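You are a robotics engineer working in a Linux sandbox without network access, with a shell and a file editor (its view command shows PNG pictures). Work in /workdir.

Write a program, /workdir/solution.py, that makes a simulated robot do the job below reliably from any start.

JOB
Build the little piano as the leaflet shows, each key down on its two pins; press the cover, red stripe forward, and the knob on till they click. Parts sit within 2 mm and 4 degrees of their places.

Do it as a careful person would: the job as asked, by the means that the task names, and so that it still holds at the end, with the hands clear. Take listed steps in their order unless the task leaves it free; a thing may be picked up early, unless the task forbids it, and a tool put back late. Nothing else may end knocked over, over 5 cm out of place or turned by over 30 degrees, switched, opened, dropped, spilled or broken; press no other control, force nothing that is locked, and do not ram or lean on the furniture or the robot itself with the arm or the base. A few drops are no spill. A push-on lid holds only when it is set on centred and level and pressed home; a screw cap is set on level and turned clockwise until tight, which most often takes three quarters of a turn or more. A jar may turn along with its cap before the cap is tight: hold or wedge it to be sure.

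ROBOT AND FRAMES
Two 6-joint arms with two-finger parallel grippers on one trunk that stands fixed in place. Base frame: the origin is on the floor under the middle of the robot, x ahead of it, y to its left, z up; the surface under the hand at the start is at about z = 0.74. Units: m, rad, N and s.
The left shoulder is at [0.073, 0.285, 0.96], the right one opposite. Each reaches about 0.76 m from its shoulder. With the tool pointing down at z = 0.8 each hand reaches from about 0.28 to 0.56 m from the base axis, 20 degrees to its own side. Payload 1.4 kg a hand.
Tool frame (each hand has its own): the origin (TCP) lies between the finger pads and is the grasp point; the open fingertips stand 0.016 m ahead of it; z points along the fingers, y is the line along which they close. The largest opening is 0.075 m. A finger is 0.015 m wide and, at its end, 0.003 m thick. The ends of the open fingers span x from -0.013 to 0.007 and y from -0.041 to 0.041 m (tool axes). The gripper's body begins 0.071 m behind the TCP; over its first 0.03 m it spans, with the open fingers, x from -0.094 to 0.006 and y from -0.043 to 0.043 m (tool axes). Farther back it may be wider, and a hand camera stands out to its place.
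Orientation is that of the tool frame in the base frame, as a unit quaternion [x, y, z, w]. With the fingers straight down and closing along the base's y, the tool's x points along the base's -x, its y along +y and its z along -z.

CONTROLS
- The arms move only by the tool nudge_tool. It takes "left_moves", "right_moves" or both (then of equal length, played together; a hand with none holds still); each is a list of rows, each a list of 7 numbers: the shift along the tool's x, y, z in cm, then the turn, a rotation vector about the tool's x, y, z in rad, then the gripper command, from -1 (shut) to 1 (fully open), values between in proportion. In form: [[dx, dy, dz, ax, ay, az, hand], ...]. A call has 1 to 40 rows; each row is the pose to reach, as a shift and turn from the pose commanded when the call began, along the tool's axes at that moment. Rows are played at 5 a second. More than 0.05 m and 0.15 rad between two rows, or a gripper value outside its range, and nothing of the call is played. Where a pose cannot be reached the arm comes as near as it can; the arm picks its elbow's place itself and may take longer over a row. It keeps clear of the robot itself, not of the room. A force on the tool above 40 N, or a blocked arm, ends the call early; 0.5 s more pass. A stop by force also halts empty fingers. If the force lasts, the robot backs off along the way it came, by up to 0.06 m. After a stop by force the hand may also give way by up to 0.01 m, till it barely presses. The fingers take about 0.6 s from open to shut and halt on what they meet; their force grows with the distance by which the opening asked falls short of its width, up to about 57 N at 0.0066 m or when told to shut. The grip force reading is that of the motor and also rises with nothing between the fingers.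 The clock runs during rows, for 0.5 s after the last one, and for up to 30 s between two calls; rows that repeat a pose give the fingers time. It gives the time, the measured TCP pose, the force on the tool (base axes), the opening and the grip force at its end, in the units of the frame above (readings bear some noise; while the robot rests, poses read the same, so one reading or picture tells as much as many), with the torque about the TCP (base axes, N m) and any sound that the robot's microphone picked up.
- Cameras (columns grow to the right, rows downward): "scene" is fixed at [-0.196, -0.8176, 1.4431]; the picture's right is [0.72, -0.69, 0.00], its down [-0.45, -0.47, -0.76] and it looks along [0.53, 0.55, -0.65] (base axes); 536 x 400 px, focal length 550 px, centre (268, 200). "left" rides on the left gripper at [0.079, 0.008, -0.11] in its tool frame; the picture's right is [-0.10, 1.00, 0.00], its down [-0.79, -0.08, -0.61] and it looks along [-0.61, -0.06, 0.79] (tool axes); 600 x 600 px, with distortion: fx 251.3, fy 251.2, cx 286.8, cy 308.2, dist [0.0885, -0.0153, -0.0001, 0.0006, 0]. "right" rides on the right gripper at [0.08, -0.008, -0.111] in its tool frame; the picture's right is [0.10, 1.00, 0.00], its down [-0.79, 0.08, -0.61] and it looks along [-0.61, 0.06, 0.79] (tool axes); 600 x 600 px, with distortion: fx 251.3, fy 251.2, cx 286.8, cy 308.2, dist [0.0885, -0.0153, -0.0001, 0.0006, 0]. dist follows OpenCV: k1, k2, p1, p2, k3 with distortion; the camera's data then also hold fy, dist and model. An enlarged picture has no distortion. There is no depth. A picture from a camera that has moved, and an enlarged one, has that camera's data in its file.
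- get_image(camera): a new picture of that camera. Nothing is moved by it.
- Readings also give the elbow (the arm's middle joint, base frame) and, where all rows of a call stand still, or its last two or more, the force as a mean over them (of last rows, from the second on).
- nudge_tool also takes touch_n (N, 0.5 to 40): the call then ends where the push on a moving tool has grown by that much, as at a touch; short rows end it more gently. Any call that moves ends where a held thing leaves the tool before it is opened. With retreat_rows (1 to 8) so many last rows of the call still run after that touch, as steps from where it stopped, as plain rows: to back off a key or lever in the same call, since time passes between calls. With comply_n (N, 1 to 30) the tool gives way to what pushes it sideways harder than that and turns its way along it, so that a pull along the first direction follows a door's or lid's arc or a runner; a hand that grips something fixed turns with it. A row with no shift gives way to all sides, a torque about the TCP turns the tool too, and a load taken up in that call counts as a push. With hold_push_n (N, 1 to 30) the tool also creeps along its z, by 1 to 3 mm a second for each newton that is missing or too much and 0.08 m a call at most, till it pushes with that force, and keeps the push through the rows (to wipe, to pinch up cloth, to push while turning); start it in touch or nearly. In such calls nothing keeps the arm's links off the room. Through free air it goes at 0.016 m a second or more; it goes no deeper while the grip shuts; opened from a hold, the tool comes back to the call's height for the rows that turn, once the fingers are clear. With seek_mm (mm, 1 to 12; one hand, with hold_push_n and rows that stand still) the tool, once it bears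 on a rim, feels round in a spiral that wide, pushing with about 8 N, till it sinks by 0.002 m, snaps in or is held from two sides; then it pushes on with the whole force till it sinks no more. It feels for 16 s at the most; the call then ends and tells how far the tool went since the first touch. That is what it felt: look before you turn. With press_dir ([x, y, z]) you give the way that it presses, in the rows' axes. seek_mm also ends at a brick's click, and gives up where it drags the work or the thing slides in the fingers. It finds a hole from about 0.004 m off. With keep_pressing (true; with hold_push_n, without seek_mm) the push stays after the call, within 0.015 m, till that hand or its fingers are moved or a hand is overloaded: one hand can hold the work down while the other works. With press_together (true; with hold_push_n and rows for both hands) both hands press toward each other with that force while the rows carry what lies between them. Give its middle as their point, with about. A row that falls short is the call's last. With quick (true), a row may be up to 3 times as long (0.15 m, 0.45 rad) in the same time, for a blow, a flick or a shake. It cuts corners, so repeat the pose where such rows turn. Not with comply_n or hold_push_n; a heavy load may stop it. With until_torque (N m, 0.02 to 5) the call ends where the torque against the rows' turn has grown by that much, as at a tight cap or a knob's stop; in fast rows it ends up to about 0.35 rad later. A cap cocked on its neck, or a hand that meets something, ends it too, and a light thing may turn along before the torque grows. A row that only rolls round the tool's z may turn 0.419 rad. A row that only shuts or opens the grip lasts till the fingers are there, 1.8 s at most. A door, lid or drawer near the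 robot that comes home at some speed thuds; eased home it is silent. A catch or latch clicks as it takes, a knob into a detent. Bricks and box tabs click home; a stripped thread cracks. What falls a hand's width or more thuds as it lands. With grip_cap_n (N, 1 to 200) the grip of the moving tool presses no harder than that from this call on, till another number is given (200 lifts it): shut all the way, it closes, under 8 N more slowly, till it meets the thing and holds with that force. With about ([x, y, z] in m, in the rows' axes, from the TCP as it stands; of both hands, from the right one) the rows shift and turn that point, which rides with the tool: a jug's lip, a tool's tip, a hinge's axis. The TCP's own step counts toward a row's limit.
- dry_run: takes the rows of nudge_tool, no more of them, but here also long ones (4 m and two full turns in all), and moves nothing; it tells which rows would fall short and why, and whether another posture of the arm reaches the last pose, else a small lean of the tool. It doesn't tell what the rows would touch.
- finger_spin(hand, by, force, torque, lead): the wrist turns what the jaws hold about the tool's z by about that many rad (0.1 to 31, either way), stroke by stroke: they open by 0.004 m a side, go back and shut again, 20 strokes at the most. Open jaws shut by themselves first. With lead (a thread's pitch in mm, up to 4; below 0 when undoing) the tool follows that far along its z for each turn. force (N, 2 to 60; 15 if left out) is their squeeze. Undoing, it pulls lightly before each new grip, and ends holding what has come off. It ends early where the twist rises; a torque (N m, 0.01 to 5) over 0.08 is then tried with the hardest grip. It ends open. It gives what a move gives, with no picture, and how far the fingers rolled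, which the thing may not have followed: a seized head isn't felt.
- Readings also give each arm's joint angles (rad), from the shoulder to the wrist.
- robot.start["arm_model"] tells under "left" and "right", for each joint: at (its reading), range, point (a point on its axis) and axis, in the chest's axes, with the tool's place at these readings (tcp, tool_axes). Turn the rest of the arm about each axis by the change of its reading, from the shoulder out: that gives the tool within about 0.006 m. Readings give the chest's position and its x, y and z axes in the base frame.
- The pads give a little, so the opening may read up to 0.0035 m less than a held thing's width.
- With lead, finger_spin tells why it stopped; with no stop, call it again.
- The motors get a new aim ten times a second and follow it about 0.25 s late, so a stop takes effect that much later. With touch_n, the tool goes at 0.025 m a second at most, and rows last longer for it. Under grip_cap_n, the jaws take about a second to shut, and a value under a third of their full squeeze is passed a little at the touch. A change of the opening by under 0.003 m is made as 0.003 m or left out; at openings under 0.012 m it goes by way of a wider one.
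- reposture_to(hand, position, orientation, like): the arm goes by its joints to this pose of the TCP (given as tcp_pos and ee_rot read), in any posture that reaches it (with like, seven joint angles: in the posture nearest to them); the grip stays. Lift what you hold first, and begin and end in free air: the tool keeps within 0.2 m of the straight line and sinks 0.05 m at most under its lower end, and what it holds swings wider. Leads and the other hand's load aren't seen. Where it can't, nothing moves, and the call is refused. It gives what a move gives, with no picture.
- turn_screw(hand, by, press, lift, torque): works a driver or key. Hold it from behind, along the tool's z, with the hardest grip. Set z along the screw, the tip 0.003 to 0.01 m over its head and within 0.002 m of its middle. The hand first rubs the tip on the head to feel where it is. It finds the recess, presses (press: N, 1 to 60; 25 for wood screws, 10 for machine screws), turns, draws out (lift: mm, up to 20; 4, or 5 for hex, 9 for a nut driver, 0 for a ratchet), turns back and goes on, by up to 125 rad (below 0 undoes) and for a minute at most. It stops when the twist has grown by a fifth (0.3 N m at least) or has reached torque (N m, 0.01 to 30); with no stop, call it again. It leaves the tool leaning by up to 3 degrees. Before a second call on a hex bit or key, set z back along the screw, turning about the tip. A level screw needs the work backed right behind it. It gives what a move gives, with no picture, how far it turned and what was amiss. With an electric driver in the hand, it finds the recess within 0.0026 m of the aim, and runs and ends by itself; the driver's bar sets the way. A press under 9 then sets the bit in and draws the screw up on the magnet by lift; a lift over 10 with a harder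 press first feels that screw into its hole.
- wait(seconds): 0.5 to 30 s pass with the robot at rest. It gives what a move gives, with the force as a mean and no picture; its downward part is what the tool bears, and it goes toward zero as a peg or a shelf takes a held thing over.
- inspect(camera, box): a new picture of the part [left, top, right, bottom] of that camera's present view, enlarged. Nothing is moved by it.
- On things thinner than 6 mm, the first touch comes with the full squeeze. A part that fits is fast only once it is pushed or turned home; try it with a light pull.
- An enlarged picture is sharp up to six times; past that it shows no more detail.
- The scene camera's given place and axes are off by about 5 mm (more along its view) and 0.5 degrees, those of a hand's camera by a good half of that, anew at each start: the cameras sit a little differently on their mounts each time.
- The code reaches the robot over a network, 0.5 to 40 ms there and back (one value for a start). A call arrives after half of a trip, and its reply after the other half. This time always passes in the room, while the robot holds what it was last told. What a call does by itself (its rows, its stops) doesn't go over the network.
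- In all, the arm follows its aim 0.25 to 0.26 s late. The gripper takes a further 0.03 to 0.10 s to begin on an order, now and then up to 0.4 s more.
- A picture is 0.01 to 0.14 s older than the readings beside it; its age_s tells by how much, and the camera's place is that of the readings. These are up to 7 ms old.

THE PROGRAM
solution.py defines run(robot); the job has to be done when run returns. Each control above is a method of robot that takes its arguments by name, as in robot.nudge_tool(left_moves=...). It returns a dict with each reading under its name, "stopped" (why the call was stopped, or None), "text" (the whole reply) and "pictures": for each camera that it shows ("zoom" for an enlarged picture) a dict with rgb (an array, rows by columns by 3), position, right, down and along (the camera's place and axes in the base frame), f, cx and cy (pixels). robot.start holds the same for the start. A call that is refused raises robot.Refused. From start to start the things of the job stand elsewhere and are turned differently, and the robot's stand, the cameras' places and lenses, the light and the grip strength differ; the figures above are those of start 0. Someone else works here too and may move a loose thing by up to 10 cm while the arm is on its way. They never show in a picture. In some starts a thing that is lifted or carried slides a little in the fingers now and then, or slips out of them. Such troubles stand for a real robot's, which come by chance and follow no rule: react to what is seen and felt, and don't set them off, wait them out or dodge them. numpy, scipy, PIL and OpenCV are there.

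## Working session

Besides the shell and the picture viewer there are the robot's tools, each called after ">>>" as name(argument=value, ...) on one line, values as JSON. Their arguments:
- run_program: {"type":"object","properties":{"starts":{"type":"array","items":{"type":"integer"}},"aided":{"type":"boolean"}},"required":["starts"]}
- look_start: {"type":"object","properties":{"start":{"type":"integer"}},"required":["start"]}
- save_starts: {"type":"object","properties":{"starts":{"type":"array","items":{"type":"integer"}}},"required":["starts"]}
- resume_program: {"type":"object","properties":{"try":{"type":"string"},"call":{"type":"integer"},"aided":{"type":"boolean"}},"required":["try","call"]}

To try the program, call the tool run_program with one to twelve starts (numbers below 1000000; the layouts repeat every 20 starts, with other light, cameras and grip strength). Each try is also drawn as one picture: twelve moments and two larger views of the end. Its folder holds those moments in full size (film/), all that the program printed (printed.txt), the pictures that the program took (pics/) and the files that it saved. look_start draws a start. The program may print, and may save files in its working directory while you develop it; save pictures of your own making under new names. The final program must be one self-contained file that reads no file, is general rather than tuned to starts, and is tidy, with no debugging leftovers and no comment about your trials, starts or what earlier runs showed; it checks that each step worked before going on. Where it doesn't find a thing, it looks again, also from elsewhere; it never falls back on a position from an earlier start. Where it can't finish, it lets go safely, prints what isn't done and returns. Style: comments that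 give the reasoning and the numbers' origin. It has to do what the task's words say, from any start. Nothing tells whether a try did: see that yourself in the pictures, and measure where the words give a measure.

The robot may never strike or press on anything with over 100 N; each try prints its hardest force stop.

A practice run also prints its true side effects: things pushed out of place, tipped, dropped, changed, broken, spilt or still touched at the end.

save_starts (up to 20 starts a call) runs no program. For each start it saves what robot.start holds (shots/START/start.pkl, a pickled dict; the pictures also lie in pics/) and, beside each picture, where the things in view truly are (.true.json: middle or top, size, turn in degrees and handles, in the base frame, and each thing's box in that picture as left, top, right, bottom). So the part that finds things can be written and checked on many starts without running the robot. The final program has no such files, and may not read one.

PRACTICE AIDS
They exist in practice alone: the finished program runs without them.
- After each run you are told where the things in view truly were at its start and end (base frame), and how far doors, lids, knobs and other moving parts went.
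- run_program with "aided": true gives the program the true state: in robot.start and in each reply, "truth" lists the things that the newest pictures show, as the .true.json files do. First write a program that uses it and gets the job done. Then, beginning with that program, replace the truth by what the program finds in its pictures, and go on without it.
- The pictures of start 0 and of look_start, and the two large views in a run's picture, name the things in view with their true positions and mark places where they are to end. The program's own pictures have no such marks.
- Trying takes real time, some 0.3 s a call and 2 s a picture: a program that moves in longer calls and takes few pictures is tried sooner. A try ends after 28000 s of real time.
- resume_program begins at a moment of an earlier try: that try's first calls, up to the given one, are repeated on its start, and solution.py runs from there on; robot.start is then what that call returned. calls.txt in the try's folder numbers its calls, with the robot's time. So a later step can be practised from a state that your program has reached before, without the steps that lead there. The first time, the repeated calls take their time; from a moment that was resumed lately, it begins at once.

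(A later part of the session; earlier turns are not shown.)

```bash
cd /workdir; python3 dev/lg.py 069 | cut -c1-330 | head -80; ls runs/069_start406 | head -30; wc runs/069_start406/*.txt
```

```text
== 069_start400
cal [1.3 1.8 2.2] ssssssssstroke right 32/32 
G right b0 p10 s-6 c0.6 !again0.00 S S
A left b0 p20 s6 c1.6 !closer0.43 z0.4.. !PLAY left None None 11.50 [" arm can: row 6 (row 6: the arm would meet the robot's body; short by 0.004 m and 0.0 rad)"] G.....! !PLAY left None None 11.50 [" arm can: row 5 (row 5: the arm would meet the robot's body; short by 0.004 m and 0.0 rad)"] G![0.0, -1.4, 0.7, 19.6, -1.0, 0.7, 1
A right b0 p10 s6 c0.6 z3.0! z-0.0... G. f0.8
sharp right b0 p0 s0 c0.0 !closer0.58 z-0.1... G. f0.5
sharp right b0 p0 s0 c0.0 z0.4 !hold[89.0, 78.0, -0.1, -3.1, 6.6, -2.4, 0.4, -0.0]... G. f0.2
sharp right b0 p0 s0 c0.0 z0.8 !hold[82.8, 83.6, -0.0, -3.4, 5.6, -1.9, 0.4, 0.0].... G. f0.2
sharp right b0 p0 s0 c0.0 z0.3 !hold[91.7, 80.2, -0.0, -3.2, 4.8, -1.4, -0.1, -0.1].. G. f0.5
quiet: 10
== 069_start401
cal [1.  1.8 2.4] sssssssssssssssstroke left 28/28 stroke left 32/32 stroke right 24/24  !bed[35.6, 8.3]

sharp right b0 p0 s0 c0.0 !closer0.53 z0.2.. G. f0.2
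sharp right b0 p0 s0 c0.0 !closer0.53 z-0.1... G. f0.2
sharp right b0 p0 s0 c0.0 !closer0.53 z-0.6.. G. f0.1
sharp right b0 p0 s0 c0.0 !closer0.52 z0.5.. G. f-0.2
sharp right b1 p0 s0 c0.0 z-0.3 !set down [ 317.5 -361.7  744.     0.     0.   150. ]
knob left b0 p0 s0 c0.0 z-0.1. !hold[54.9, 93.9, -0.0, -0.2, 0.3, 0.1, 0.2, 0.0].. G. P1
quiet: 10
== 069_start402
cal [0.8 1.5 1.6] ssssssssstroke right 23/23 
G left b0 p10 s0 c0.3 !closer0.00
G left b0 p10 s0 c0.3 !again0.00 S S
A left b0 p20 s0 c1.4 !closer0.40 z-1.2... G. f0.5
sharp right b0 p0 s0 c0.0 !closer0.46 z-0.6.. G. f-0.1
sharp right b0 p0 s0 c0.0 !closer0.42 z-1.0... G. f-0.3
cover right b1 p0 s-6 c0.3 z0.8 !hold[41.1, 78.5, 0.0, 0.7, 1.2, -0.2, -0.7, 0.1]... G. P1
quiet: 11
== 069_start403
cal [1.6 2.1 2.4] ssssssssstroke left 31/31 
F left b0 p0 s0 c0.0 !closer0.00
F left b0 p0 s0 c0.0 !again0.00 S S
A left b1 p0 s0 c0.0 z0.8 !set down [459.3 413.3 744.    0.    0.   30. ]
sharp right b0 p0 s0 c0.0 !closer0.44 z0.1... G. f-0.1
sharp right b1 p0 s0 c0.0 !closer0.54 z-0.2 !set down [ 462.2 -244.6  744.     0.     0.     0. ]
cover right b1 p10 s-6 c0.6 z-0.1 !PLAY right stopped in row 3 (right hand): the held thing left the tool; the commanded pose is now the measured one None 40.00 []..... G. P1
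quiet: 13
== 069_start404
cal [1.3 1.9 2.7] ssssssssssstroke right 25/25 stroke left 4/4 stroke left 2/2 stroke left 2/2 stroke left 2/2 stroke left 2/2 
G left b0 p20 s0 c1.4 !closer0.42 z-1.0... G. f-0.1
sharp right b0 p0 s0 c0.0 z0.5 !hold[78.8, 80.2, 0.2, -3.4, 4.7, -0.9, 0.5, 0.1].... G. f-0.7
cover right b1 p20 s-16 c3.3 z2.7! z1.8 !hold[31.4, 79.6, 0.6, 0.9, -1.1, -0.4, -0.1, 0.5] !hold[37.9, 80.1, 1.1, 1.0, -0.9, -0.5, -0.3, 0.6] !hold[33.0, 79.7, 1.0, 0.9, -1.2, -0.4, -0.1, 0.5] !hold[35.7, 80.7, 0.9, 0.9, -1.1, -0.4, -0.1, 0.5] !hold[33.2, 79.6, 0.7, 0.9, -1.2, -0.4, -0.0, 0.5] !hold[36.4, 80.2, 0.7, 0.8, -1.3, -
quiet: 13
== 069_start405
cal [1.1 1.3 2.1] sssssssstroke left 9/9 C left b0 p0 s0 c0.0 !again0.02 S S

quiet: 15
== 069_start406
cal [1.3 2.4 2.5] sssssssssssstroke left 7/7 
E left b0 p0 s0 c0.0 z-0.2...... G.! f0.5
B right b0 p0 s-6 c0.3 z-0.8 !PLAY right stopped in row 2 (right hand): the held thing left the tool; the commanded pose is now the measured one None 12.30 [].... G. f0.2
sharp right b0 p0 s0 c0.0 !closer0.52 z-0.6.... G. f0.4
sharp right b0 p0 s0 c0.0 z0.3...... G.! f0.0
sharp right b1 p0 s0 c0.0 !closer0.53 z-0.7 !set down [ 398.1 -195.9  744.     0.     0.    30. ]
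knob left b0 p20 s0 c1.4 z-1.0.......!............................ !hold[54.8, 89.0, 0.0, 0.0, 0.0, 0.0, -0.0, 0.0]................... !set down [314.4 270.3 744.    0.    0.    0. ]
knob left b0 p0 s0 c0.0 z-4.4! z-4.6! z-4.5! !hold[52.6, 92.0, 0.3, 0.4, -0.3, -0.1, 0.5, 0.0]. !hold[52.9, 92.0, -0.1, -0.0, 0.2, 0.2, 0.2, 0.0]. !hold[49.1, 90.7, -0.0, -0.1, 0.1, 0.0, 0.0, 0.0]. !hold[51.0, 92.2, -0.0, 0.0, 0.0, 0.3, 0.0, 0.0]. !hold[53.9, 92.6, 0.0, 0.0, 0.0, 0.2, 0.0, 0.0]. !hold[53.9, 91.6, 0.0, -0.0, 0.1,
knob left b0 p0 s0 c0.0 z-3.8! z-4.1! z-3.9! !hold[48.9, 91.9, 0.3, 0.1, -0.2, 0.3, 0.0, -0.0]. !hold[46.1, 92.0, -0.1, 0.0, 0.1, 0.1, 0.1, 0.0]. !hold[46.2, 92.1, -0.0, 0.0, -0.0, 0.1, 0.1, 0.0]. !hold[47.4, 92.5, -0.0, -0.0, 0.0, 0.1, 0.1, 0.0]. !hold[44.1, 92.2, -0.0, 0.0, 0.0, 0.0, 0.0, 0.0]. !hold[44.4, 91.9, 0.0, -0.0, 0.0
knob left b0 p0 s0 c0.0 z-4.6! z-4.1! z-4.0! !hold[50.2, 92.9, 0.4, 0.4, -0.1, 0.5, 0.2, -0.0]. !hold[51.4, 90.9, -0.0, -0.1, 0.1, -0.4, 0.4, -0.0]. !hold[50.7, 91.9, -0.1, -0.1, 0.0, -0.1, 0.2, -0.0]. !hold[49.9, 92.6, -0.0, -0.0, 0.0, -0.0, 0.0, 0.0]. !hold[53.7, 93.2, -0.0, 0.0, -0.0, 0.2, 0.1, -0.0]. !hold[49.5, 92.6, 0.0, -
knob left b0 p0 s0 c0.0 z-2.8! z-4.1! z-3.6! !hold[44.2, 92.6, 0.4, 0.3, 0.3, -0.0, 0.0, 0.0]. !hold[45.2, 92.5, -0.1, -0.0, 0.1, -0.2, -0.0, 0.0]. !hold[44.9, 92.8, 0.0, -0.1, 0.1, 0.0, 0.2, 0.0]. !hold[45.0, 92.6, -0.1, 0.1, -0.0, 0.4, -0.0, 0.0]. !hold[47.6, 92.2, -0.0, 0.0, -0.0, -0.0, 0.1, 0.0]. !hold[48.7, 91.7, -0.0, 0.0,
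knob left b0 p0 s0 c0.0 z-2.3 z-4.3! z-3.8! !hold[50.9, 92.2, 0.4, 0.2, 0.0, 0.2, 0.1, -0.0]. !hold[48.4, 93.2, -0.1, -0.1, 0.3, 0.1, 0.1, 0.0]. !hold[49.0, 92.9, -0.0, -0.0, 0.0, -0.1, 0.2, 0.0]. !hold[50.5, 92.1, -0.0, -0.0, 0.0, 0.0, 0.2, -0.0]. !hold[51.3, 93.1, -0.0, 0.0, -0.1, -0.0, 0.0, 0.0]. !hold[54.7, 92.9, 0.0, 0.0, -
quiet: 13
== 069_start407
cal [1.  1.5 1.6] ssssssssstroke left 12/12 
F left b0 p0 s0 c0.0 z0.1... G....! G![7.59, -0.3, -2.6, 18.2, -0.2, -2.6, 19.1] . f-0.1
sharp right b0 p0 s0 c0.0 !closer0.50 z-0.2... G. f-0.8
quiet: 13
== 069_start408
cal [1.1 2.  3.3] sssssssstroke right 28/28 
F left b0 p0 s0 c0.0 z-0.6 !hold[73.3, 53.5, -0.4, -0.2, 1.4, -1.3, 0.0, 0.1].. G. f0.8
cover right b1 p0 s0 c0.0 z1.5... G. !PLAY right stopped in row 12 (right hand): it sank and bears again, or is held from two sides; the commanded pose is now the measured one None 39.00 [. P1
knob left b0 p0 s0 c0.0 z-0.8. !hold[54.3, 93.1, -0.0, -0.2, 0.4, 0.6, 0.0, -0.0]. !hold[51.9, 92.2, -0.0, -0.0, 0.1, 0.3, 0.1, 0.0]. G. P1
quiet: 12
== 069_start409
cal [1.1 1.5 1.7] sssssssssssstroke left 3/3 C left b0 p0 s0 c0.0 !again0.02 S S

sharp right b0 p0 s0 c0.0 z-1.1...... G.! f-0.1
sharp right b0 p0 s0 c0.0 !closer0.49 z0.1 !hold[92.6, 80.3, 0.1, -2.1, 8.4, -1.5, -0.0, 0.3]... G. f-0.2
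quiet: 13
== 069_start410
calls.txt
film
film.png
kept.pkl
log.txt
pics
printed.txt
solution.py
state_146.pkl
state_189.pkl
state_228.pkl
state_279.pkl
state_375.pkl
state_408.pkl
state_439.pkl
state_479.pkl
state_518.pkl
state_557.pkl
state_597.pkl
state_647.pkl
state_676.pkl
state_724.pkl
state_755.pkl
  2621  10484  61792 runs/069_start406/calls.txt
  2901  33701 182092 runs/069_start406/log.txt
     1      1      6 runs/069_start406/printed.txt
  5523  44186 243890 total
```

```bash
cd /workdir; grep -n "^pick\|set down\|pick " runs/069_start406/log.txt | cut -c1-200 | tail -20; n=$(grep -n "pick knob" runs/069_start406/log.txt | head -1 | cut -d: -f1); sed -n "$((n-5)),$((n+130))p" runs/069_start406/log.txt | cut -c1-190
```

```text
1386:2747 set down [314.4 270.3 744.    0.    0.    0. ]
1390:2758 pick knob left back0 pitch0 slant0 cost0.0 room 20.00
1396:2765    at pick [-4.9  1.3 -3.8]
1400:2768    at pick [-3.4  1.7 -4.1]
1404:2772    at pick [-4.4  0.3 -3.9]
1814:3332 set down [314.4 270.3 744.    0.    0.    0. ]
1818:3340 pick knob left back0 pitch0 slant0 cost0.0 room 20.00
1824:3347    at pick [-3.8  0.3 -4.6]
1828:3349    at pick [-3.9  0.5 -4.1]
1832:3353    at pick [-3.3  0.5 -4. ]
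2242:3931 set down [314.4 270.3 744.    0.    0.    0. ]
2246:3944 pick knob left back0 pitch0 slant0 cost0.0 room 20.00
2252:3951    at pick [-3.1 -0.3 -2.8]
2256:3955    at pick [-3.   1.8 -4.1]
2260:3959    at pick [-4.3  1.8 -3.6]
2653:4560 set down [314.4 270.3 744.    0.    0.    0. ]
2657:4572 pick knob left back0 pitch0 slant0 cost0.0 room 20.00
2661:4579    at pick [-2.2 -0.4 -2.3]
2665:4583    at pick [-2.8  0.6 -4.3]
2669:4588    at pick [-3.9  1.7 -3.8]
1041   holes [-0.3  0.8  7.6 -0.3  2.1  9. ]
1057 PLAY right stopped in row 20 (right hand): it sank and bears again, or is held from two sides; the commanded pose is now the measured one snap 39.50 []
1057    sought 1
1057   pressed 1 [-1.8 -0.3  9.3 -2.4 -1.8 -6.3]
1059 CHECKPOINT 755 knob
1059 pick knob left back0 pitch20 slant0 cost1.4 room 20.00
1063    again 0.91 1.00 [ 9.8 -3.8  2.2  0.4 -1.  -0. ] 740.92
1064    land [ 1.1  4.1 -6.5] [ -2.4 -17.3   1.4  12.  -10.1  -0.7] 402
1065    land [ 1.7  2.1 -1.1] [ -4.  -22.5   7.7  11.6 -11.   -1.1] 402
1067    closer 0.88 [-0.5 -0.6  1.  -0.1 -0.1  0. ]
1067    at pick [ 1.8  1.3 -1. ]
1068    width 22.00 [   0.    -3.3   20.  -116.4  116.4   20.5]
1075    bed [78.  78.3] [-0.7 -1.1  0.5  0.1  0.3 -0. ]
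1075    held [59.5 91.1] [58.6 90.5] [ 0.3 -0.4  0.   0.6  0.4  0. ]
1076    hold [59.5 91.1] [58.6 90.5] [ 0.3 -0.4  0.   0.6  0.4  0. ]
1076   holes [-7.2  2.6 32. ]
1079    land [-2.3  4.8 -3.3] [ -8.  -30.   10.5   3.1 -11.7  -6.2] 232
1081    land [-1.2  1.2 -3.5] [ -8.2 -30.    9.6   6.  -11.9  -6. ] 232
1084    land [-0.6  0.3 -4.9] [ -9.2 -30.    6.3  16.7 -10.   -5.4] 232
1086    land [-2.7  2.6 -3.4] [ -9.2 -30.    6.2  13.5 -10.9  -5.8] 232
1092    bed [72.2 62. ] [ 0.1 -1.1 -0.7  0.1  0.2 -0.3]
1092    held [63.5 93.3] [ 69.7 102.8] [-0.   0.   0.   0.5  0.1  0. ]
1093    hold [63.5 93.3] [ 69.7 102.8] [-0.   0.   0.   0.5  0.1  0. ]
1093   holes [-2.8 -2.1 12. ]
1099    land [-1.6  1.6 -3.1] [-10.9 -30.    7.2  12.1  -9.2  -4.9] 233
1102    land [-1.5  2.4 -3.1] [-12.6 -30.    8.7   9.6  -9.1  -7.5] 233
1105    land [-2.3  1.8 -3. ] [-13.4 -30.   10.2   5.9  -7.6  -8.1] 233
1108    land [-0.8  0.2 -8.9] [-12.5 -30.    3.8  26.8  -8.4  -5.1] 233
1115    bed [67.3 52.2] [ 0.   0.2  0.  -0.1 -0.1 -0.2]
1115    held [65.4 87.2] [75.5 93.7] [ 0.  0. -0. -0. -0.  0.]
1115    hold [65.4 87.2] [75.5 93.7] [ 0.  0. -0. -0. -0.  0.]
1115   holes [-0.1 -1.3  6.1]
1122    land [-3.9  3.3 -2.7] [-13.1 -30.    6.1  16.8  -6.9  -9.4] 233
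1125    land [-2.3  2.1 -3. ] [-12.7 -30.    9.5  10.   -8.   -8.4] 233
1127    land [-2.7  2.2 -3. ] [-12.4 -30.    8.5   7.7  -8.6  -7.7] 233
1129    land [-0.7  0.4 -4.2] [-12.1 -30.    8.7  12.5  -8.9  -6. ] 233
1135    bed [73.1 61.4] [-0.2  0.   0.1  0.   0.1  0.2]
1135    held [63.7 93.9] [ 72.  106.9] [ 0.   0.1 -0.   0.3 -0.3 -0. ]
1136    hold [63.7 93.9] [ 72.  106.9] [ 0.   0.1 -0.   0.3 -0.3 -0. ]
1136   holes [-0.3 -0.2 10.4]
1142    land [-2.5  1.6 -2.9] [ -9.3 -30.    8.8  10.  -11.8  -5.4] 235
1144    land [-1.1  2.  -3.3] [-13.2 -30.   10.9   8.3  -9.   -6.2] 235
1146    land [-2.2  2.1 -3.1] [-12.9 -30.    9.    8.7  -9.5  -9.4] 235
1148    land [-2.   1.1 -3.3] [-11.8 -30.    9.8   7.8  -9.6  -9.1] 235
1154    bed [71.6 63.8] [ 0.5 -0.3 -0.   0.  -0.  -0.1]
1154    held [63.8 94.3] [ 71.3 103.9] [ 0.   0.1 -0.   0.  -0.1  0. ]
1155    hold [63.8 94.3] [ 71.3 103.9] [ 0.   0.1 -0.   0.  -0.1  0. ]
1155   holes [-1.5 -1.8 11.7]
1162    land [-2.6  2.3 -3.2] [-13.4 -30.    6.7   8.5  -8.   -8.3] 235
1164    land [-1. -0. -8.] [-12.8 -30.    2.6  24.9  -7.2  -5.8] 235
1166    land [-3.4  1.9 -3.1] [ -9.3 -30.    4.1  18.9 -10.2  -3.4] 235
1168    land [-1.9  1.7 -3.4] [-10.6 -30.    9.5  12.4  -8.5  -4.2] 235
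1174    bed [70.1 65.7] [-0.2  0.1 -0.3 -0.1 -0.  -0. ]
1174    held [64.4 94.3] [ 72.7 102.9] [ 0.   0.1 -0.   0.2  0.1  0. ]
1175    hold [64.4 94.3] [ 72.7 102.9] [ 0.   0.1 -0.   0.2  0.1  0. ]
1175   holes [-1.5 -2.  11.8]
1182    land [-2.   2.2 -3.1] [-10.4 -30.   10.8   9.4  -9.4  -6.8] 236
1186    land [-1.7  1.8 -3.1] [ -9.2 -30.   13.1   6.1 -12.5  -4.7] 236
1188    land [-2.7  2.9 -2.8] [-10.3 -30.   11.5   3.3 -12.5  -4.9] 236
1191    land [-0.9  0.  -8.6] [-10.2 -30.    5.4  23.3 -11.1  -3. ] 236
1196    bed [71.6 55.5] [-0.   0.4  0.4 -0.1  0.  -0.1]
1196    held [62.3 94.4] [ 70.  107.1] [-0.  -0.1  0.1 -0.2 -0.   0. ]
1197    hold [62.3 94.4] [ 70.  107.1] [-0.  -0.1  0.1 -0.2 -0.   0. ]
1197   holes [ 0.  -1.7  6. ]
1204    land [-2.9  3.1 -3.3] [-12.4 -30.    8.5  15.6  -9.4  -5.6] 236
1206    land [-2.9  2.5 -3.2] [-11.9 -30.    9.6  10.6 -10.3  -5.8] 236
1209    land [-1.1 -0.  -5.1] [-11.2 -30.    5.9  21.6  -9.   -5.4] 236
1212    land [-2.4  3.9 -3.5] [-10.6 -30.    5.7  17.8 -13.9  -8.3] 236
1217    bed [72.9 67. ] [-0.  -0.4 -0.5  0.2  0.   0.1]
1217    held [62.1 93.8] [ 68.9 102.3] [ 0.   0.1 -0.   0.1 -0.3  0. ]
1218    hold [62.1 93.8] [ 68.9 102.3] [ 0.   0.1 -0.   0.1 -0.3  0. ]
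1218   holes [-3.9 -1.5 12. ]
1225    land [-3.5  2.5 -2.7] [-10.4 -30.    8.6   8.6 -12.9  -9.2] 235
1228    land [-0.   0.1 -4.6] [-12.9 -30.    9.5  15.2  -9.8  -8.6] 235
1230    land [-2.9  2.7 -2.6] [-13.6 -30.   10.4   9.1  -9.2  -9.5] 235
1233    land [-2.4  1.2 -2.7] [-13.2 -30.   11.8   5.8  -7.5 -10.5] 235
1238    bed [70.5 63.8] [ 0.2 -0.3  0.6 -0.1 -0.1 -0.1]
1238    held [61.7 94.3] [ 68.8 104.1] [0.  0.  0.  0.1 0.  0. ]
1239    hold [61.7 94.3] [ 68.8 104.1] [0.  0.  0.  0.1 0.  0. ]
1239   holes [-1.3 -2.3 11.9]
1250    bed [68.9 76.9] [-2.1  0.6 -0.6 -0.1  0.4  0.3]
1250    held [61.9 93.9] [65.5 97.7] [ 0.   0.   0.   0.1 -0.   0. ]
1251    hold [61.9 93.9] [65.5 97.7] [ 0.   0.   0.   0.1 -0.   0. ]
1251   holes [-0.6  2.3 28. ]
1255    land [-1.1  1.3 -3.3] [-13.8 -30.   12.4   6.6  -7.7 -10.4] 237
1258    land [-2.1  1.  -3.4] [-11.6 -30.   12.7   6.4  -9.2  -9.9] 237
1260    land [-0.9  2.  -3.5] [-14.  -30.   15.3   4.9  -8.6 -11.3] 237
1263    land [-2.7  1.8 -3.4] [-12.3 -30.   13.1   4.9 -10.2  -8.8] 237
1269    bed [70.8 64.4] [ 2.3 -0.1  0.5 -0.  -0.4 -0.2]
1269    held [60.9 93.5] [ 65.1 100.1] [-0.  -0.   0.  -0.1  0.   0. ]
1270    hold [60.9 93.5] [ 65.1 100.1] [-0.  -0.   0.  -0.1  0.   0. ]
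1270   holes [-3.7 -3.1 11.9]
1276    land [-1.6  2.2 -3.2] [-13.3 -30.   13.    4.2 -11.   -8.6] 237
1279    land [-2.3  1.  -3.3] [-10.7 -30.   10.6   6.8 -12.5  -8.6] 237
1281    land [-1.   0.4 -8.4] [-15.  -30.    4.3  26.   -5.5  -9. ] 237
1284    land [-3.9  3.  -3.1] [-11.7 -30.    8.   15.2  -9.6  -7.5] 237
1289    bed [70.4 66.1] [-0.4 -0.5 -0.2 -0.  -0.  -0. ]
1289    held [60.7 93.8] [ 67.3 103.3] [-0.   0.   0.  -0.1 -0.3  0. ]
1290    hold [60.7 93.8] [ 67.3 103.3] [-0.   0.   0.  -0.1 -0.3  0. ]
1290   holes [-2.6 -3.3 12. ]
1296    land [-2.8  2.3 -3. ] [-11.9 -30.    7.9  11.6  -8.9  -7.8] 237
1299    land [-1.4  1.9 -3.1] [-13.2 -30.    8.   11.7  -8.4 -10.6] 237
1301    land [-1.4  1.9 -3. ] [-16.4 -30.    9.2  10.1  -5.5 -12.6] 237
1304    land [-1.8  0.9 -3.1] [-13.3 -30.   10.8   8.7  -8.3 -12.5] 237
1309    bed [70.  63.9] [ 0.2  0.3  0.1  0.1  0.  -0. ]
1309    held [58.7 93.8] [ 62.6 100.8] [ 0. -0.  0.  0. -0.  0.]
1310    hold [58.7 93.8] [ 62.6 100.8] [ 0. -0.  0.  0. -0.  0.]
1310   holes [-1.1 -2.1 11.8]
1317    land [-1.   0.1 -7.6] [-12.  -30.    4.2  26.9  -9.1  -8.3] 237
1320    land [-2.7  2.1 -3.1] [-12.5 -30.   13.2  13.7  -7.9  -9. ] 237
1322    land [-3.4  3.9 -2.8] [-13.8 -30.   11.3   8.3  -8.7  -8.8] 237
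1325    land [-2.4  2.3 -2.9] [-13.2 -30.   10.9   5.8  -9.9  -9.5] 237
1331    bed [70.5 64.2] [-0.2  0.   0.2 -0.  -0.1 -0. ]
1331    held [58.7 93.6] [ 63.2 100.5] [ 0.   0.   0.  -0.  -0.1  0. ]
1332    hold [58.7 93.6] [ 63.2 100.5] [ 0.   0.   0.  -0.  -0.1  0. ]
1332   holes [-2.  -2.5 12. ]
1338    land [-0.9 -0.2 -9.6] [-13.6 -30.    8.5  23.7  -7.1  -9.3] 237
1340    land [-4.3  4.1 -3. ] [-12.5 -30.    9.1  13.7  -9.9  -8.2] 237
1343    land [-2.   1.7 -3.3] [-12.3 -30.   12.1   9.5 -10.2  -8.4] 237
1346    land [-2.6  1.7 -3.2] [-12.8 -30.   12.4   7.1  -8.6  -8.1] 237
1351    bed [70.5 66.3] [ 0.   0.  -0.4 -0.   0.1 -0. ]
1351    held [59.7 94. ] [ 64.8 101.1] [-0.  -0.   0.   0.1  0.1  0. ]
1352    hold [59.7 94. ] [ 64.8 101.1] [-0.  -0.   0.   0.1  0.1  0. ]
1352   holes [-1.9 -2.7 11.9]
1359    land [-3.2  1.3 -3. ] [-10.6 -30.   10.5   5.9  -8.6  -6.3] 238
1362    land [-1.1  2.  -3.1] [-12.2 -30.   10.3   6.5  -8.7  -7.2] 238
1364    land [-0.5  0.1 -4.7] [-11.9 -30.    7.   17.2  -8.4  -6.7] 238
1367    land [-1.2  2.5 -2.9] [-14.4 -30.   10.6  12.2  -8.2  -8.1] 238
1373    bed [69.1 67.8] [ 0.   0.1  0.5 -0.  -0.1  0.1]
1373    held [58.7 93.7] [62.6 99.8] [-0.   0.  -0.  -0.1 -0.   0. ]
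1374    hold [58.7 93.7] [62.6 99.8] [-0.   0.  -0.  -0.1 -0.   0. ]
1374   holes [-2.4 -1.1 11.9]
1382    land [-2.1  2.3 -3.3] [-14.9 -30.   11.7   9.3  -8.1 -11. ] 237
1384    land [-2.1  1.8 -3.2] [-12.5 -30.   11.4   8.5 -11.6 -11.3] 237
1387    land [-2.2  2.  -3.2] [-13.5 -30.    8.3  10.5 -10.2 -12.5] 237
1390    land [-1.  -0.2 -7.9] [-12.3 -30.    5.2  25.6 -10.1  -8. ] 237
```

```bash
cd /workdir; cat src/k_build.py
```

```text
# ----------------------------------------------------------------------------------------
# Bringing a fallen part back, and the job as a whole
# ----------------------------------------------------------------------------------------

FOUND = 0.24                # share of a part's outline that nothing else explains; chance mostly gives less
ALL_SIDES = ((0, 0, 0), (0.9, 0.45, 0), (-0.9, -0.45, 0), (0, 0, 0.65), (1.5, 0, -0.5))    # roll, slant, lean
LEAN_LIMITS = -33 * DEG, 40 * DEG       # of pitch; beyond them the hand's body or camera nears the table
HANDS_APART = 45.           # along a part that both hands hold: a finger's reach along it, and some to spare


class Hold:
    """A grasp on any side of a part, at place along its length. Roll turns it about that; 0 is from above.

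    The fingertips reach sink beyond the middle of the part's cross-section.
    """

    def __init__(self, part, place, roll, heading, pitch=0., sink=3.):
        self.part, self.place, self.roll, self.heading, self.pitch = part, place, roll, heading, pitch
        axis = part.long_axis
        corners = np.vstack([c for c, *_ in part.shape.solids if (c @ axis).min() - 10 < place < (c @ axis).max() + 10])
        middle = (corners.min(0) + corners.max(0)) / 2
        self.middle = shift(*middle + axis * (place - middle @ axis))
        self.grasp = self.middle @ turn(*roll * axis) @ grasp_pose((0, 0, 0), heading, pitch) @ shift(z=sink)
        self.width = np.ptp(corners @ self.grasp[:3, 1])

    def slanted(self, angle):
        return self.middle @ turn(*angle * self.part.long_axis) @ inv(self.middle) @ self.grasp


def headings(part):
    return part.heading + (np.arange(24) * 15 * DEG if part.round else np.array([0, math.pi]))


def holds_on(part):
    """All holds worth trying, each with a cost. The knob is held by its wall, from any direction."""
    if part.round:
        choices = product([0], [0], headings(part), np.arange(-175, 180, 10) * DEG, (3, 0))
    else:
        choices = product((0, -0.15, 0.15, -0.3, 0.3), np.arange(4) * 90 * DEG, headings(part), PITCHES, (3, 0, -4))
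    for offset, roll, heading, pitch, sink in choices:
        place = (part.middle + offset * part.size) @ part.long_axis
        awry = 4 * abs(pitch) if part.round else (pitch / 0.3) ** 2 + 3 * (roll != 0)
        yield awry + (offset / 0.25) ** 2 + 0.4 * (3 - sink), Hold(part, place, roll, heading, pitch, sink)


class Builder(Worker):
    def locate(self, part, point):
        """The pose of a part that lies any way up within 150 mm of point, or None."""
        for _ in range(3):
            views = [view for view in (self.look_at(point, 270., *angles) for angles in ALL_SIDES) if view]
            if len(views) < 2:
                return None
            hunt = Hunt(part, views, self.known + self.phantoms, point)
            merit, T = hunt.best(hunt.bars(self.far + 40))
            log('hunt', part.name, len(views), point, merit, brief(T))  #D
            for view in views: keep('hunt', view, [view.picture], part.name, point, T, self.bed, len(self.piano), [(s.part.name, s.pose) for s in self.loose if s.views > 1])  #D
            if merit < FOUND / 2:
                return None
            point, before = apply(T, part.middle), point
            if np.linalg.norm(point[:2] - before[:2]) < 40:     # else it is seen better from elsewhere
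                break
        hunt.align(T)
        merit, T = hunt.best([T])
        log('located', merit, apply(T, part.middle), T[2, :3] * 100, ['%.2f/%d' % (m, np.linalg.norm(untwist(inv(T) @ P)[3:]) / DEG) for m, P in hunt.tried])  #D
        if merit < FOUND:
            return None
        return hunt.knob_pose(apply(T, part.middle)) if part.round else T

    def fell_home(self, part, seat, T):
        """Whether a part found at T is in its seat. Off its pins, it could not lie as low as it is felt to."""
        errors = hole_errors(part, inv(self.bed @ seat) @ T)
        if np.abs(errors).max() > 7 or tilt_of(T) > 20 * DEG:
            return False
        grasps = [grasp_on(part, backward, pitch) for pitch in PITCHES for backward in range(1 + (part is COVER))]
        arm, grasp = min(product(self.arms, grasps), key=lambda way: self.strain(way[0], self.bed @ seat @ way[1]))
        force, slack = (PRESS + 2, 1.5) if part in PUSH_FITS else (0., 2.5)
        return all(abs(self.feel(arm, part, seat, grasp, point, force)) < slack for point in 0.7 * part.holes)

    def lies_free(self, part, T):
        """Whether a part at T is upright on the floor, with room for the fingers all round."""
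        around = np.vstack([part.outline + (dx, dy, 6) for dx, dy in product((-15, 0, 15), repeat=2)])
        on_floor = tilt_of(T) < 15 * DEG and T[2, 3] < LEVEL + 5
        return on_floor and self.relief().gaps(apply(T, around) + (0, 0, 6)).min() > 0

    def best_hold(self, part, T):
        """The arm, hold, tool pose and opening with which the fingers best get at a part at T, or None.

        They may come in up to 24 degrees askew, since the pads set the part square as they shut.
        """
        relief, options = self.relief(), []
        for cost, hold in holds_on(part):
            for slant in (0,) if part.round else np.array([0, 12, -12, 24, -24]) * DEG:
                tool = T @ hold.slanted(slant)
                lean = math.acos(-tool[2, 2]) if not part.round else 2 * abs(tool[2, 1])
                if -tool[2, 2] > math.cos(42 * DEG):
                    askew = (slant / 0.3) ** 2 + (lean / 0.4) ** 2
                    options.append((cost + askew + self.random.random(), hold, slant, tool))
        best = (20., None)
        for cost, hold, slant, tool in sorted(options, key=lambda option: option[0]):
            if cost > best[0]:
                break
            for room in (22, 14, 8):
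                opening = hold.width + room + 15 * abs(slant)
                points = hand_points(opening)
                gaps = relief.gaps(apply(tool, np.vstack([points - (0, 0, back) for back in (0, 15, 30)])), True)
                tight = 0.08 * (22 - room) + max(0., 1 - gaps.min()) ** 2
                for arm in self.arms:
                    way = cost + tight + self.strain(arm, tool), arm, hold, tool, opening
                    best = min(best, way, key=lambda way: way[0])
        if best[1]: log('hold', best[0], best[1].side, best[2].place, np.degrees([best[2].roll, best[2].heading, best[2].pitch]), best[3][:3, 2] * 100, best[2].width, best[4])  #D
        return best[1] and best[1:]

    def push_out(self, part, T):
        """Shoves a part at T toward free room with the shut fingertips."""
        relief, hand, middle = self.relief(), hand_points(0), apply(T, part.middle)
        points = apply(T, skin(part)[0])
        around = np.vstack([points + (dx, dy, 0) for dx, dy in product((-18, 0, 18), repeat=2)])

        def hindrance(move):
            met = max(np.mean(relief.gaps(points + t * move) < -4) for t in np.linspace(0, 1, 8))
            outside = max(0., self.near + 20 - (middle + move)[0], (middle + move)[0] - self.far)
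            return (10 * met + np.mean(relief.gaps(around + move) < -4) + 0.02 * outside
                    + 0.0005 * np.linalg.norm(move) + 0.02 * self.random.random())

        options = []
        for angle in yaw_of(T @ turn(z=part.heading)) + np.arange(24) * 15 * DEG:
            local = apply(inv(flat(*middle, angle)), points)
            behind = apply(flat(*middle, angle), (local[np.abs(local[:, 1]) < 8, 0].min() - 16, 0, 0))
            for length in (30, 60, 90):
                move = apply(turn(z=angle), (length, 0, 0))
                hindered, stroke = 30 * hindrance(move), np.linspace(0, move * (1 + 10 / length), 9)
                for heading, pitch in product(np.arange(4) * 90 * DEG, PITCHES[:3]):
                    start = grasp_pose(behind, angle + heading, pitch)
                    gap = relief.gaps(apply(start, hand) + stroke[:, None], True).min()
                    for arm in self.arms:
                        strain = self.strain(arm, start) + self.strain(arm, shift(*stroke[-1]) @ start)
                        options.append((hindered + max(0., 3 - gap) ** 2 + 3 * abs(pitch) + strain, arm, start, stroke))
        cost, arm, start, stroke = min(options, key=lambda option: option[0])
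        log('push', middle, brief(start), stroke[-1], arm.side, cost)  #D
        if cost > 50:
            raise Stuck("the %s has fallen where the fingers cannot get at it" % part.name)
        self.go(arm, shift(z=HOVER) @ start)
        arm.jaws(0)
        arm.settle(shift(z=25) @ start, TIP, (1.5, 3), 3)
        for move in stroke[::2]:
            arm.glide(shift(*move) @ start, 3.)
            log('   pushed', (apply(arm.tool, TIP) - move - apply(start, TIP))[0], arm.reply[arm.side + '_wrist_force'])  #D
            if np.linalg.norm(apply(arm.tool, TIP) - move - apply(start, TIP)) > 8:      # it has met something heavier
                break
        arm.glide(shift(z=30) @ arm.tool, 4.)
        self.lose(Sighting(part, shift(*move) @ T, 0.))

    def grip(self, arm, hold, tool):
        """Moves in along the fingers to the pose tool and shuts them. False if they meet nothing."""
        arm.glide(tool, 3.)
        log('   at hold', brief(inv(tool) @ arm.tool), arm.halted)  #D
        off = (inv(tool) @ arm.tool)[:3, 3] * (1, 0, 1)
        arm.jaws(hold.width + 1)        # sets the part square before the pads press hard
        return arm.take(hold.part, hold.grasp @ shift(*off))

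    def best_meeting(self, giver, hold):
        """A pose between the arms for the held part, and a hold from its top for the other hand there."""
        taker, part = self.other(giver), hold.part
        place = hold.place + math.copysign(HANDS_APART, part.middle @ part.long_axis - hold.place)
        holds, best = [Hold(part, place, 0., heading) for heading in headings(part)], (0.25, None, None)
        for rotation, z in product(Rotation.random(4000, self.random).as_matrix(), (950, 1020)):
            T = pose(rotation, (330, 0, z)) @ inv(hold.middle)
            given = T @ giver.grasp
            if given[2, 2] > 0.2 or giver.margin(given) < best[0]:
                continue
            for other in holds:
                taken = T @ other.grasp
                apart = (taken - given)[1, 2] * np.sign(giver.base[1])      # each wrist stays on its own side
                room = min(giver.margin(given), taker.margin(taken), taker.margin(taken @ shift(z=-60)), apart - 0.7)
                if room > best[0] and taken[2, 2] < 0.2:
                    best = room, T, other
        log('meeting', best[0], best[1] is not None and [(best[1] @ G)[:3, 2] * 100 for G in (giver.grasp, best[2].grasp)])  #D
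        return best[1:]

    def hand_over(self, giver, hold):
        """The other hand takes the held part from its top. Gives its hold, or None if it missed."""
        taker, (T, new) = self.other(giver), self.best_meeting(giver, hold)
        if T is None:
            return None
        self.park(taker)
        self.rise(giver, CLEAR_HEIGHT + 70)
        giver.move(T @ giver.grasp)
        taker.jaws(new.width + 26)
        tool = giver.tool @ inv(giver.grasp) @ new.grasp
        taker.move(tool @ shift(z=-110))
        taker.move(tool @ shift(z=-40), 15.)
        keep('meet', View(taker), [taker.picture()], hold.part.name, giver.tool @ inv(giver.grasp))  #D
        leaver = giver if self.grip(taker, new, tool) else taker
        log('   taken', taker.width, giver.reply[giver.side + '_wrist_force'], taker.reply[taker.side + '_wrist_force'])  #D
        leaver.part = None
        leaver.jaws(55)
        leaver.glide(leaver.tool @ shift(z=-60), 5.)
        self.park(leaver)
        return new if leaver is giver else None

    def retrieve(self, part, T):
        """Picks up a part that lies at T and lays it on a free spot, as nearly upright as may be.

        A key or the cover is righted by changing hands. The knob is picked with the hand leaning
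        one way and set down with it leaning the other, and tips the rest of the way by itself.
        """
        way = self.best_hold(part, T)
        if not way:
            self.push_out(part, T)
            return
        arm, hold, tool, opening = way
        self.go(arm, shift(z=40) @ tool @ shift(z=-28))
        arm.jaws(opening)
        arm.settle(tool @ shift(z=-28), TIP, (1.5, 3), 3)
        if not self.grip(arm, hold, tool):
            arm.jaws(opening)
            arm.glide(tool @ shift(z=-30), 4.)
            self.lose(Sighting(part, T, 0.))
            self.phantoms.append((part.shape, T))
            return
        log('   gripped', arm.width)  #D
        arm.glide(shift(z=35) @ arm.tool, 4.)
        as_seen = abs(arm.width - hold.width) < 4
        taken = as_seen and hold.roll and self.hand_over(arm, hold)
        if taken:
            arm, hold = self.other(arm), taken
        upright = Hold(part, hold.place, 0., hold.heading, np.clip(hold.pitch, *LEAN_LIMITS)).grasp
        lowest = apply(upright @ inv(arm.grasp), part.shape.corners)[:, 2].min()
        arm.grasp = shift(z=-lowest - 1.5) @ upright        # as if it were upright, with its lowest point as its base
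        spot = self.put_aside(arm)
        spot.lead = 0.
        if hold.roll or part.round or not as_seen:      # a new look has to show how it has come to lie
            self.lose(spot)

    def find_again(self, part, seat):
        """Seeks a part that is not where it was, and makes it fit to be picked. True if it is in its seat."""
        wanted = [part] * (len(self.sightings(part)) + 1)
        places = [seen.middle[:2] for seen in self.loose[::-1] if seen.part is part and seen.views < 2][:3]
        fallen, self.fallen = self.fallen, False
        for points in (places, self.table):
            if not (fallen and points is places) and self.seek(wanted, points):
                return False
            T = next((T for T in (self.locate(part, point) for point in points) if T is not None), None)
            if T is None:
                continue
            if self.fell_home(part, seat, T):
                return True
            if not (self.lies_free(part, T) and self.seek(wanted, [apply(T, part.middle)[:2]])):
                self.retrieve(part, T)
            return False
        if not self.phantoms:
            raise Stuck("the %s is not to be found" % part.name)
        self.phantoms = []
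        return False

    def add(self, part, seat):
        """One step of the leaflet."""
        self.clutter, self.phantoms = [], []
        for _ in range(24):
            try:
                step = self.fetch if self.sightings(part) and not self.fallen else self.find_again
                if step(part, seat):
                    self.piano.append((part.shape, seat))
                    return
            except Slipped:
                arm = next(arm for arm in self.arms if arm.part)
                log('SLIPPED', brief(arm.tool))  #D
                lost, arm.part = Sighting(part, arm.tool @ inv(arm.grasp), 0.), None
                for seen in self.sightings(part):
                    if np.linalg.norm(seen.middle - lost.middle) < 35:      # it was only just being lifted
                        self.lose(seen)
                self.lose(lost)
                arm.jaws(max(arm.width, arm.gripped + 8))
                self.rise(arm, CLEAR_HEIGHT)
                arm.jaws(FULL_OPENING)
        raise Stuck("the %s would not go in" % part.name)

    def withdraw(self):
        """Lays down whatever is still held, and takes both hands away from the work."""
        for arm in self.arms:
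            if arm.part:
                with suppress(Stuck, Slipped):
                    self.put_aside(arm)
                arm.part = None
            arm.jaws(max(arm.width, 30))
            self.park(arm)
```

```bash
cd /workdir; cat src/e_arm.py
```

```text
# ----------------------------------------------------------------------------------------
# The arms
# ----------------------------------------------------------------------------------------

# Link lengths and joint ranges as robot.start["arm_model"] gives them. Both arms are counted
# alike here: joint 1 is the bearing of the arm's plane, joint 6 is 0 with the camera inward.
SHOULDER_OUT, UPPER_ARM, FOREARM, ELBOW_OUT, WRIST = 20., 264., 245., 60.1, 74.
HAND = (43.8, 0., 166.3)
LOW = np.array([-2.5, -1.53, 0.04, -1.53, -1.53, -2.05])
HIGH = np.array([2.5, 2.05, 3.05, 1.53, 1.53, 2.05])
FORE = math.hypot(FOREARM, ELBOW_OUT)
# The hand cameras' design places in the tool frame.
MOUNT = {"left": twist([80.05, 7.8, -111.5, -28.45 * DEG, -31.38 * DEG, 91.75 * DEG]),
         "right": twist([80.05, -7.8, -111.5, -30.58 * DEG, -27.75 * DEG, 81.07 * DEG])}
FULL_OPENING = 75.
CLEAR_HEIGHT = LEVEL + 100      # for the TCP: a held part then passes 15 mm over the finished piano
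# How far each joint's command can move before the joint follows (rad), from its lag in slow moves.
DEAD_BAND = np.array([8, 24, 12, 12, 11, 11]) * 1e-3
SIDEWAYS = np.array([1, 0, 0, 0, -1, 1])        # joints that a lift does not move; so signed, they cancel
# The robot keeps these outmost points of a hand off its platform and its shoulder's column.
# Points and limits were fitted to the answers of dry_run, and hold within about 15 mm.
HAND_HULL = np.array([(x, side * y, z) for x, y, z in ((-108, 52, -56), (-16, 74, -89), (103, 0, -119), (0, 35, 5))
                      for side in (-1, 1)])
PLATFORM_FRONT, PLATFORM_TOP, COLUMN_RADIUS, COLUMN_TOP = 150., 870., 43., 1046.


class Slipped(Exception):
    """The held part has left the fingers."""


class Arm:
    def __init__(self, robot, side):
        self.robot, self.side = robot, side
        start, model = robot.start, robot.start["arm_model"][side]
        chest = 1000 * np.array(start["chest position"])
        self.base = chest + 1000 * np.array([*model["point"][0][:2], model["point"][1][2]])
        self.offsets = np.zeros(6)          # true joint angles less the motors' readings
        self.mount = MOUNT[side].copy()
        self.sag = np.zeros(6)              # what the commands need beyond the dead bands
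        self.grip = 1.
        self.part = self.grasp = None       # what it holds, and the tool's pose in that part's frame
        self.gripped = 0.                   # the opening at which it took hold
        self.clicks, self.halted = 0, False
        self.note(start)
        self.command = self.read.copy()

    # -- kinematics

    def forward(self, q):
        return (shift(*self.base) @ turn(z=q[0]) @ shift(SHOULDER_OUT) @ turn(y=q[1])
                @ shift(z=UPPER_ARM) @ turn(y=q[2]) @ shift(-ELBOW_OUT, 0, FOREARM) @ turn(y=q[3])
                @ shift(z=WRIST) @ turn(x=-q[4]) @ turn(z=q[5]) @ shift(*HAND))

    def solve(self, T):
        """Joint angles (elbow up) for a tool pose, and the shoulder's distance from joint 4."""
        x, z = T[:3, 0], T[:3, 2]
        wrist = T[:3, 3] - HAND[0] * x - HAND[2] * z - self.base
        q1 = math.atan2(wrist[1], wrist[0])
        c, s = math.cos(q1), math.sin(q1)
        lean = math.atan2(c * z[0] + s * z[1], z[2]) % (2 * math.pi)
        out = math.hypot(wrist[0], wrist[1]) - WRIST * math.sin(lean) - SHOULDER_OUT
        up = wrist[2] - WRIST * math.cos(lean)
        span = math.hypot(out, up)
        L = min(max(span, 20.), UPPER_ARM + FORE - 1e-3)
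        q2 = math.atan2(out, up) - math.acos((UPPER_ARM ** 2 + L * L - FORE ** 2) / (2 * UPPER_ARM * L))
        q3 = (math.acos((L * L - UPPER_ARM ** 2 - FORE ** 2) / (2 * UPPER_ARM * FORE))
              + math.atan2(ELBOW_OUT, FOREARM))
        q5 = math.asin(min(1., max(-1., c * z[1] - s * z[0])))
        u = (c * math.cos(lean), s * math.cos(lean), -math.sin(lean))
        y = T[:3, 1]
        q6 = math.atan2(-(y[0] * u[0] + y[1] * u[1] + y[2] * u[2]), x[0] * u[0] + x[1] * u[1] + x[2] * u[2])
        return np.array([q1, q2, q3, lean - q2 - q3, q5, q6]), span

    def joints(self, T):
        """The motor angles that truly bring the tool to T."""
        return self.solve(T)[0] - self.offsets

    def clearance(self, T):
        """The gap between the hand at T and the robot's own body."""
        x, y, z = apply(T, HAND_HULL).T
        column = np.maximum(np.hypot(x - self.base[0], y - self.base[1]) - COLUMN_RADIUS, z - COLUMN_TOP)
        return min(column.min(), np.maximum(x - PLATFORM_FRONT, z - PLATFORM_TOP).min())

    def margin(self, T):
        """How much room the arm has to spare at T: 1 is plenty, below 0 is out of reach."""
        q, span = self.solve(T)
        q = q - self.offsets
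        to_stop = min((q - LOW).min(), (HIGH - q).min())
        # The arm is straight at a span of 516 mm; 0.06 rad are kept for the joints' sag and dead band.
        return min((510 - span) / 45, (to_stop - 0.06) / 0.2, (self.clearance(T) + 20) / 45)

    def viewpoint(self, point, distance, roll=0., slant=0., least_lean=0.):
        """A pose within reach that has point in the middle of the picture's free half.

        The tool leans outward as little as it can; roll turns the picture and slant looks from
        one side. None if there is no such pose.
        """
        bearing = math.atan2(point[1] - self.base[1], point[0] - self.base[0])
        sight = self.mount[:3, 3] + distance * unit([-0.25, 0, 1])
        for lean in np.arange(least_lean, 1., 0.07):
            T = (flat(*point, bearing) @ turn(y=math.pi - lean) @ turn(x=slant) @ turn(z=roll)
                 @ shift(*-sight))
            if self.margin(T) > 0.3:
                return T
        return None

    # -- readings

    def note(self, reply):
        side = self.side
        self.read = pose(Rotation.from_quat(reply[side + "_ee_rot"]).as_matrix(),
                         1000 * np.array(reply[side + "_tcp_pos"]))
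        self.q = self.solve(self.read)[0]
        self.width = 1000 * reply[side + "_grip_width"]
        self.reply = reply
        return reply

    @property
    def tool(self):
        return self.forward(self.q + self.offsets)

    @property
    def camera(self):
        return self.tool @ self.mount

    @property
    def load(self):
        return [(self.part.shape, self.tool @ inv(self.grasp))] if self.part else []

    def picture(self):
        return Picture(self.robot.get_image(camera=self.side)["pictures"][self.side])

    def enlarged(self, window):
        reply = self.robot.inspect(camera=self.side, box=[int(v) for v in window])
        return Picture(reply["pictures"]["zoom"])

    # -- moves

    def play(self, path, **options):
        """Runs through a list of motor angles; steps are divided to keep within a row's 50 mm and 0.15 rad."""
        poses, q0 = [self.command], self.solve(self.command)[0]
        for q in np.clip(path, LOW, HIGH):
            step = untwist(inv(poses[-1]) @ self.forward(q))
            rows = math.ceil(max(np.linalg.norm(step[:3]) / 44, np.linalg.norm(step[3:]) / 0.135, 0.5))
            poses += [self.forward(q0 + (q - q0) * (i + 1) / rows) for i in range(rows)]
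            q0 = q
        for i in range(1, len(poses), 40):
            rows = [[*map(float, untwist(inv(self.command) @ T) * [.1, .1, .1, 1, 1, 1]), self.grip]
                    for T in poses[i:i + 40]]
            reply = self.note(self.robot.nudge_tool(**{self.side + "_moves": rows}, **options))
            self.command = poses[i:i + 40][-1]
            if 'short' in reply['text'] or reply['stopped'] or reply.get('heard'): log('PLAY', self.side, reply['stopped'], reply.get('heard'), self.width, [l[-90:] for l in reply['text'].split('\n') if 'short' in l])  #D
            self.clicks += "snap" in str(reply.get("heard")) or "click" in str(reply.get("heard"))
            self.halted = bool(reply["stopped"]) or "out of reach" in reply["text"]
            if self.halted or "hold_push_n" in options:
                self.resume()
            if self.part and self.width < self.gripped - 4:
                raise Slipped
            if self.halted:
                break

    def move(self, T, step=40.):
        """Goes to T by the joints, but never below the straight line; step is a row's length."""
        q0, q1 = self.solve(self.command)[0], self.joints(T)
        A, B = self.forward(q0), self.forward(q1)
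        rows = math.ceil(max(1.1 * np.linalg.norm(B[:3, 3] - A[:3, 3]) / step,
                             np.abs(q1 - q0).max() / 0.11, 1))
        path = []
        for t in np.arange(1, rows + 1) / rows:
            P = self.forward(q0 + t * (q1 - q0))
            P[2, 3] = max(P[2, 3], A[2, 3] + t * (B[2, 3] - A[2, 3]))
            path.append(self.solve(P)[0])
        self.play(path + [q1])

    def land(self, T, rise=14.):
        """Comes down onto T from a little above it.

        The joints stick and slip, so that small corrections fail. Arriving slowly, each joint
        from the same side every time, brings the tool within about a millimetre, and what is
        left over is learnt for the next landing.
        """
        q = self.joints(T)
        up = self.joints(shift(z=rise) @ T) - q
        side = np.where(SIDEWAYS, SIDEWAYS, np.sign(up))
        way = side * np.maximum(np.abs(up), 0.014)
        end = q + self.sag - side * DEAD_BAND
        path = [end + way + 2 * side * DEAD_BAND] * 3
        path += [end + way * np.where(SIDEWAYS, max(0, 1.5 * t - 0.5), t) for t in np.linspace(1, 0, 13)]
        self.play(path + [end])
        if not self.halted:
            self.sag = np.clip(self.sag + 0.6 * (q - self.q), -0.03, 0.03)

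    def settle(self, T, points, tolerance, tries=5):
        """Lands on T until the readings put the tool's points within tolerance (sideways, in height)."""
        for _ in range(tries):
            self.land(T)
            errors = apply(self.tool, points) - apply(T, points)
            log('   land', errors.ravel(), self.sag * 1e3, round(self.solve(T)[1]))  #D
            aside, above = np.linalg.norm(errors[:, :2], axis=1).max(), errors[:, 2].mean()
            if self.halted or aside < tolerance[0] and abs(above) < tolerance[1]:
                break

    def glide(self, T, step=2.):
        """Goes straight on to T; each joint that has to move is led by its dead band."""
        q, start = self.joints(T), self.tool
        moving = np.abs(q - self.q) > 0.003
        held, lead = self.solve(self.command)[0], self.sag + np.sign(q - self.q) * DEAD_BAND
        way = untwist(inv(start) @ T)
        rows = math.ceil(max(2, np.linalg.norm(way[:3]) / step, np.linalg.norm(way[3:]) / 0.025))
        path = [np.where(moving, self.joints(blend(start, T, i / rows)) + lead, held) for i in range(rows + 1)]
        self.play(path + path[-1:])

    def jaws(self, opening):
        self.grip = float(np.clip(2 * opening / FULL_OPENING - 1, -1, 1))
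        self.play([self.solve(self.command)[0]] * 4)

    def take(self, part, grasp):
        """Shuts the fingers on a part; False if there is nothing between them."""
        self.jaws(0)
        self.part, self.grasp, self.gripped = part if self.width > 6 else None, grasp, self.width
        return self.part is not None

    def press(self, force, **options):
        """Pushes straight down with force for four seconds."""
        down = [float(v) for v in -self.tool[2, :3]]
        self.play([self.solve(self.command)[0]] * 20, hold_push_n=force, press_dir=down, **options)

    def resume(self):
        """Makes the command known again after a stop or a press has changed it.

        Close to the robot's body, the pose where the arm stands may be refused.
        """
        self.command = self.read.copy()
        for T in (self.read, shift(20, 0, 20) @ self.read, shift(60, 0, 40) @ self.read):
            with suppress(self.robot.Refused):
                self.note(self.robot.reposture_to(
                    hand=self.side, position=[float(v) for v in T[:3, 3] / 1000],
                    orientation=[float(v) for v in Rotation.from_matrix(T[:3, :3]).as_quat()],
                    like=[float(v) for v in self.reply[self.side + "_joint angles"]]))
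                self.command = T
                return
```

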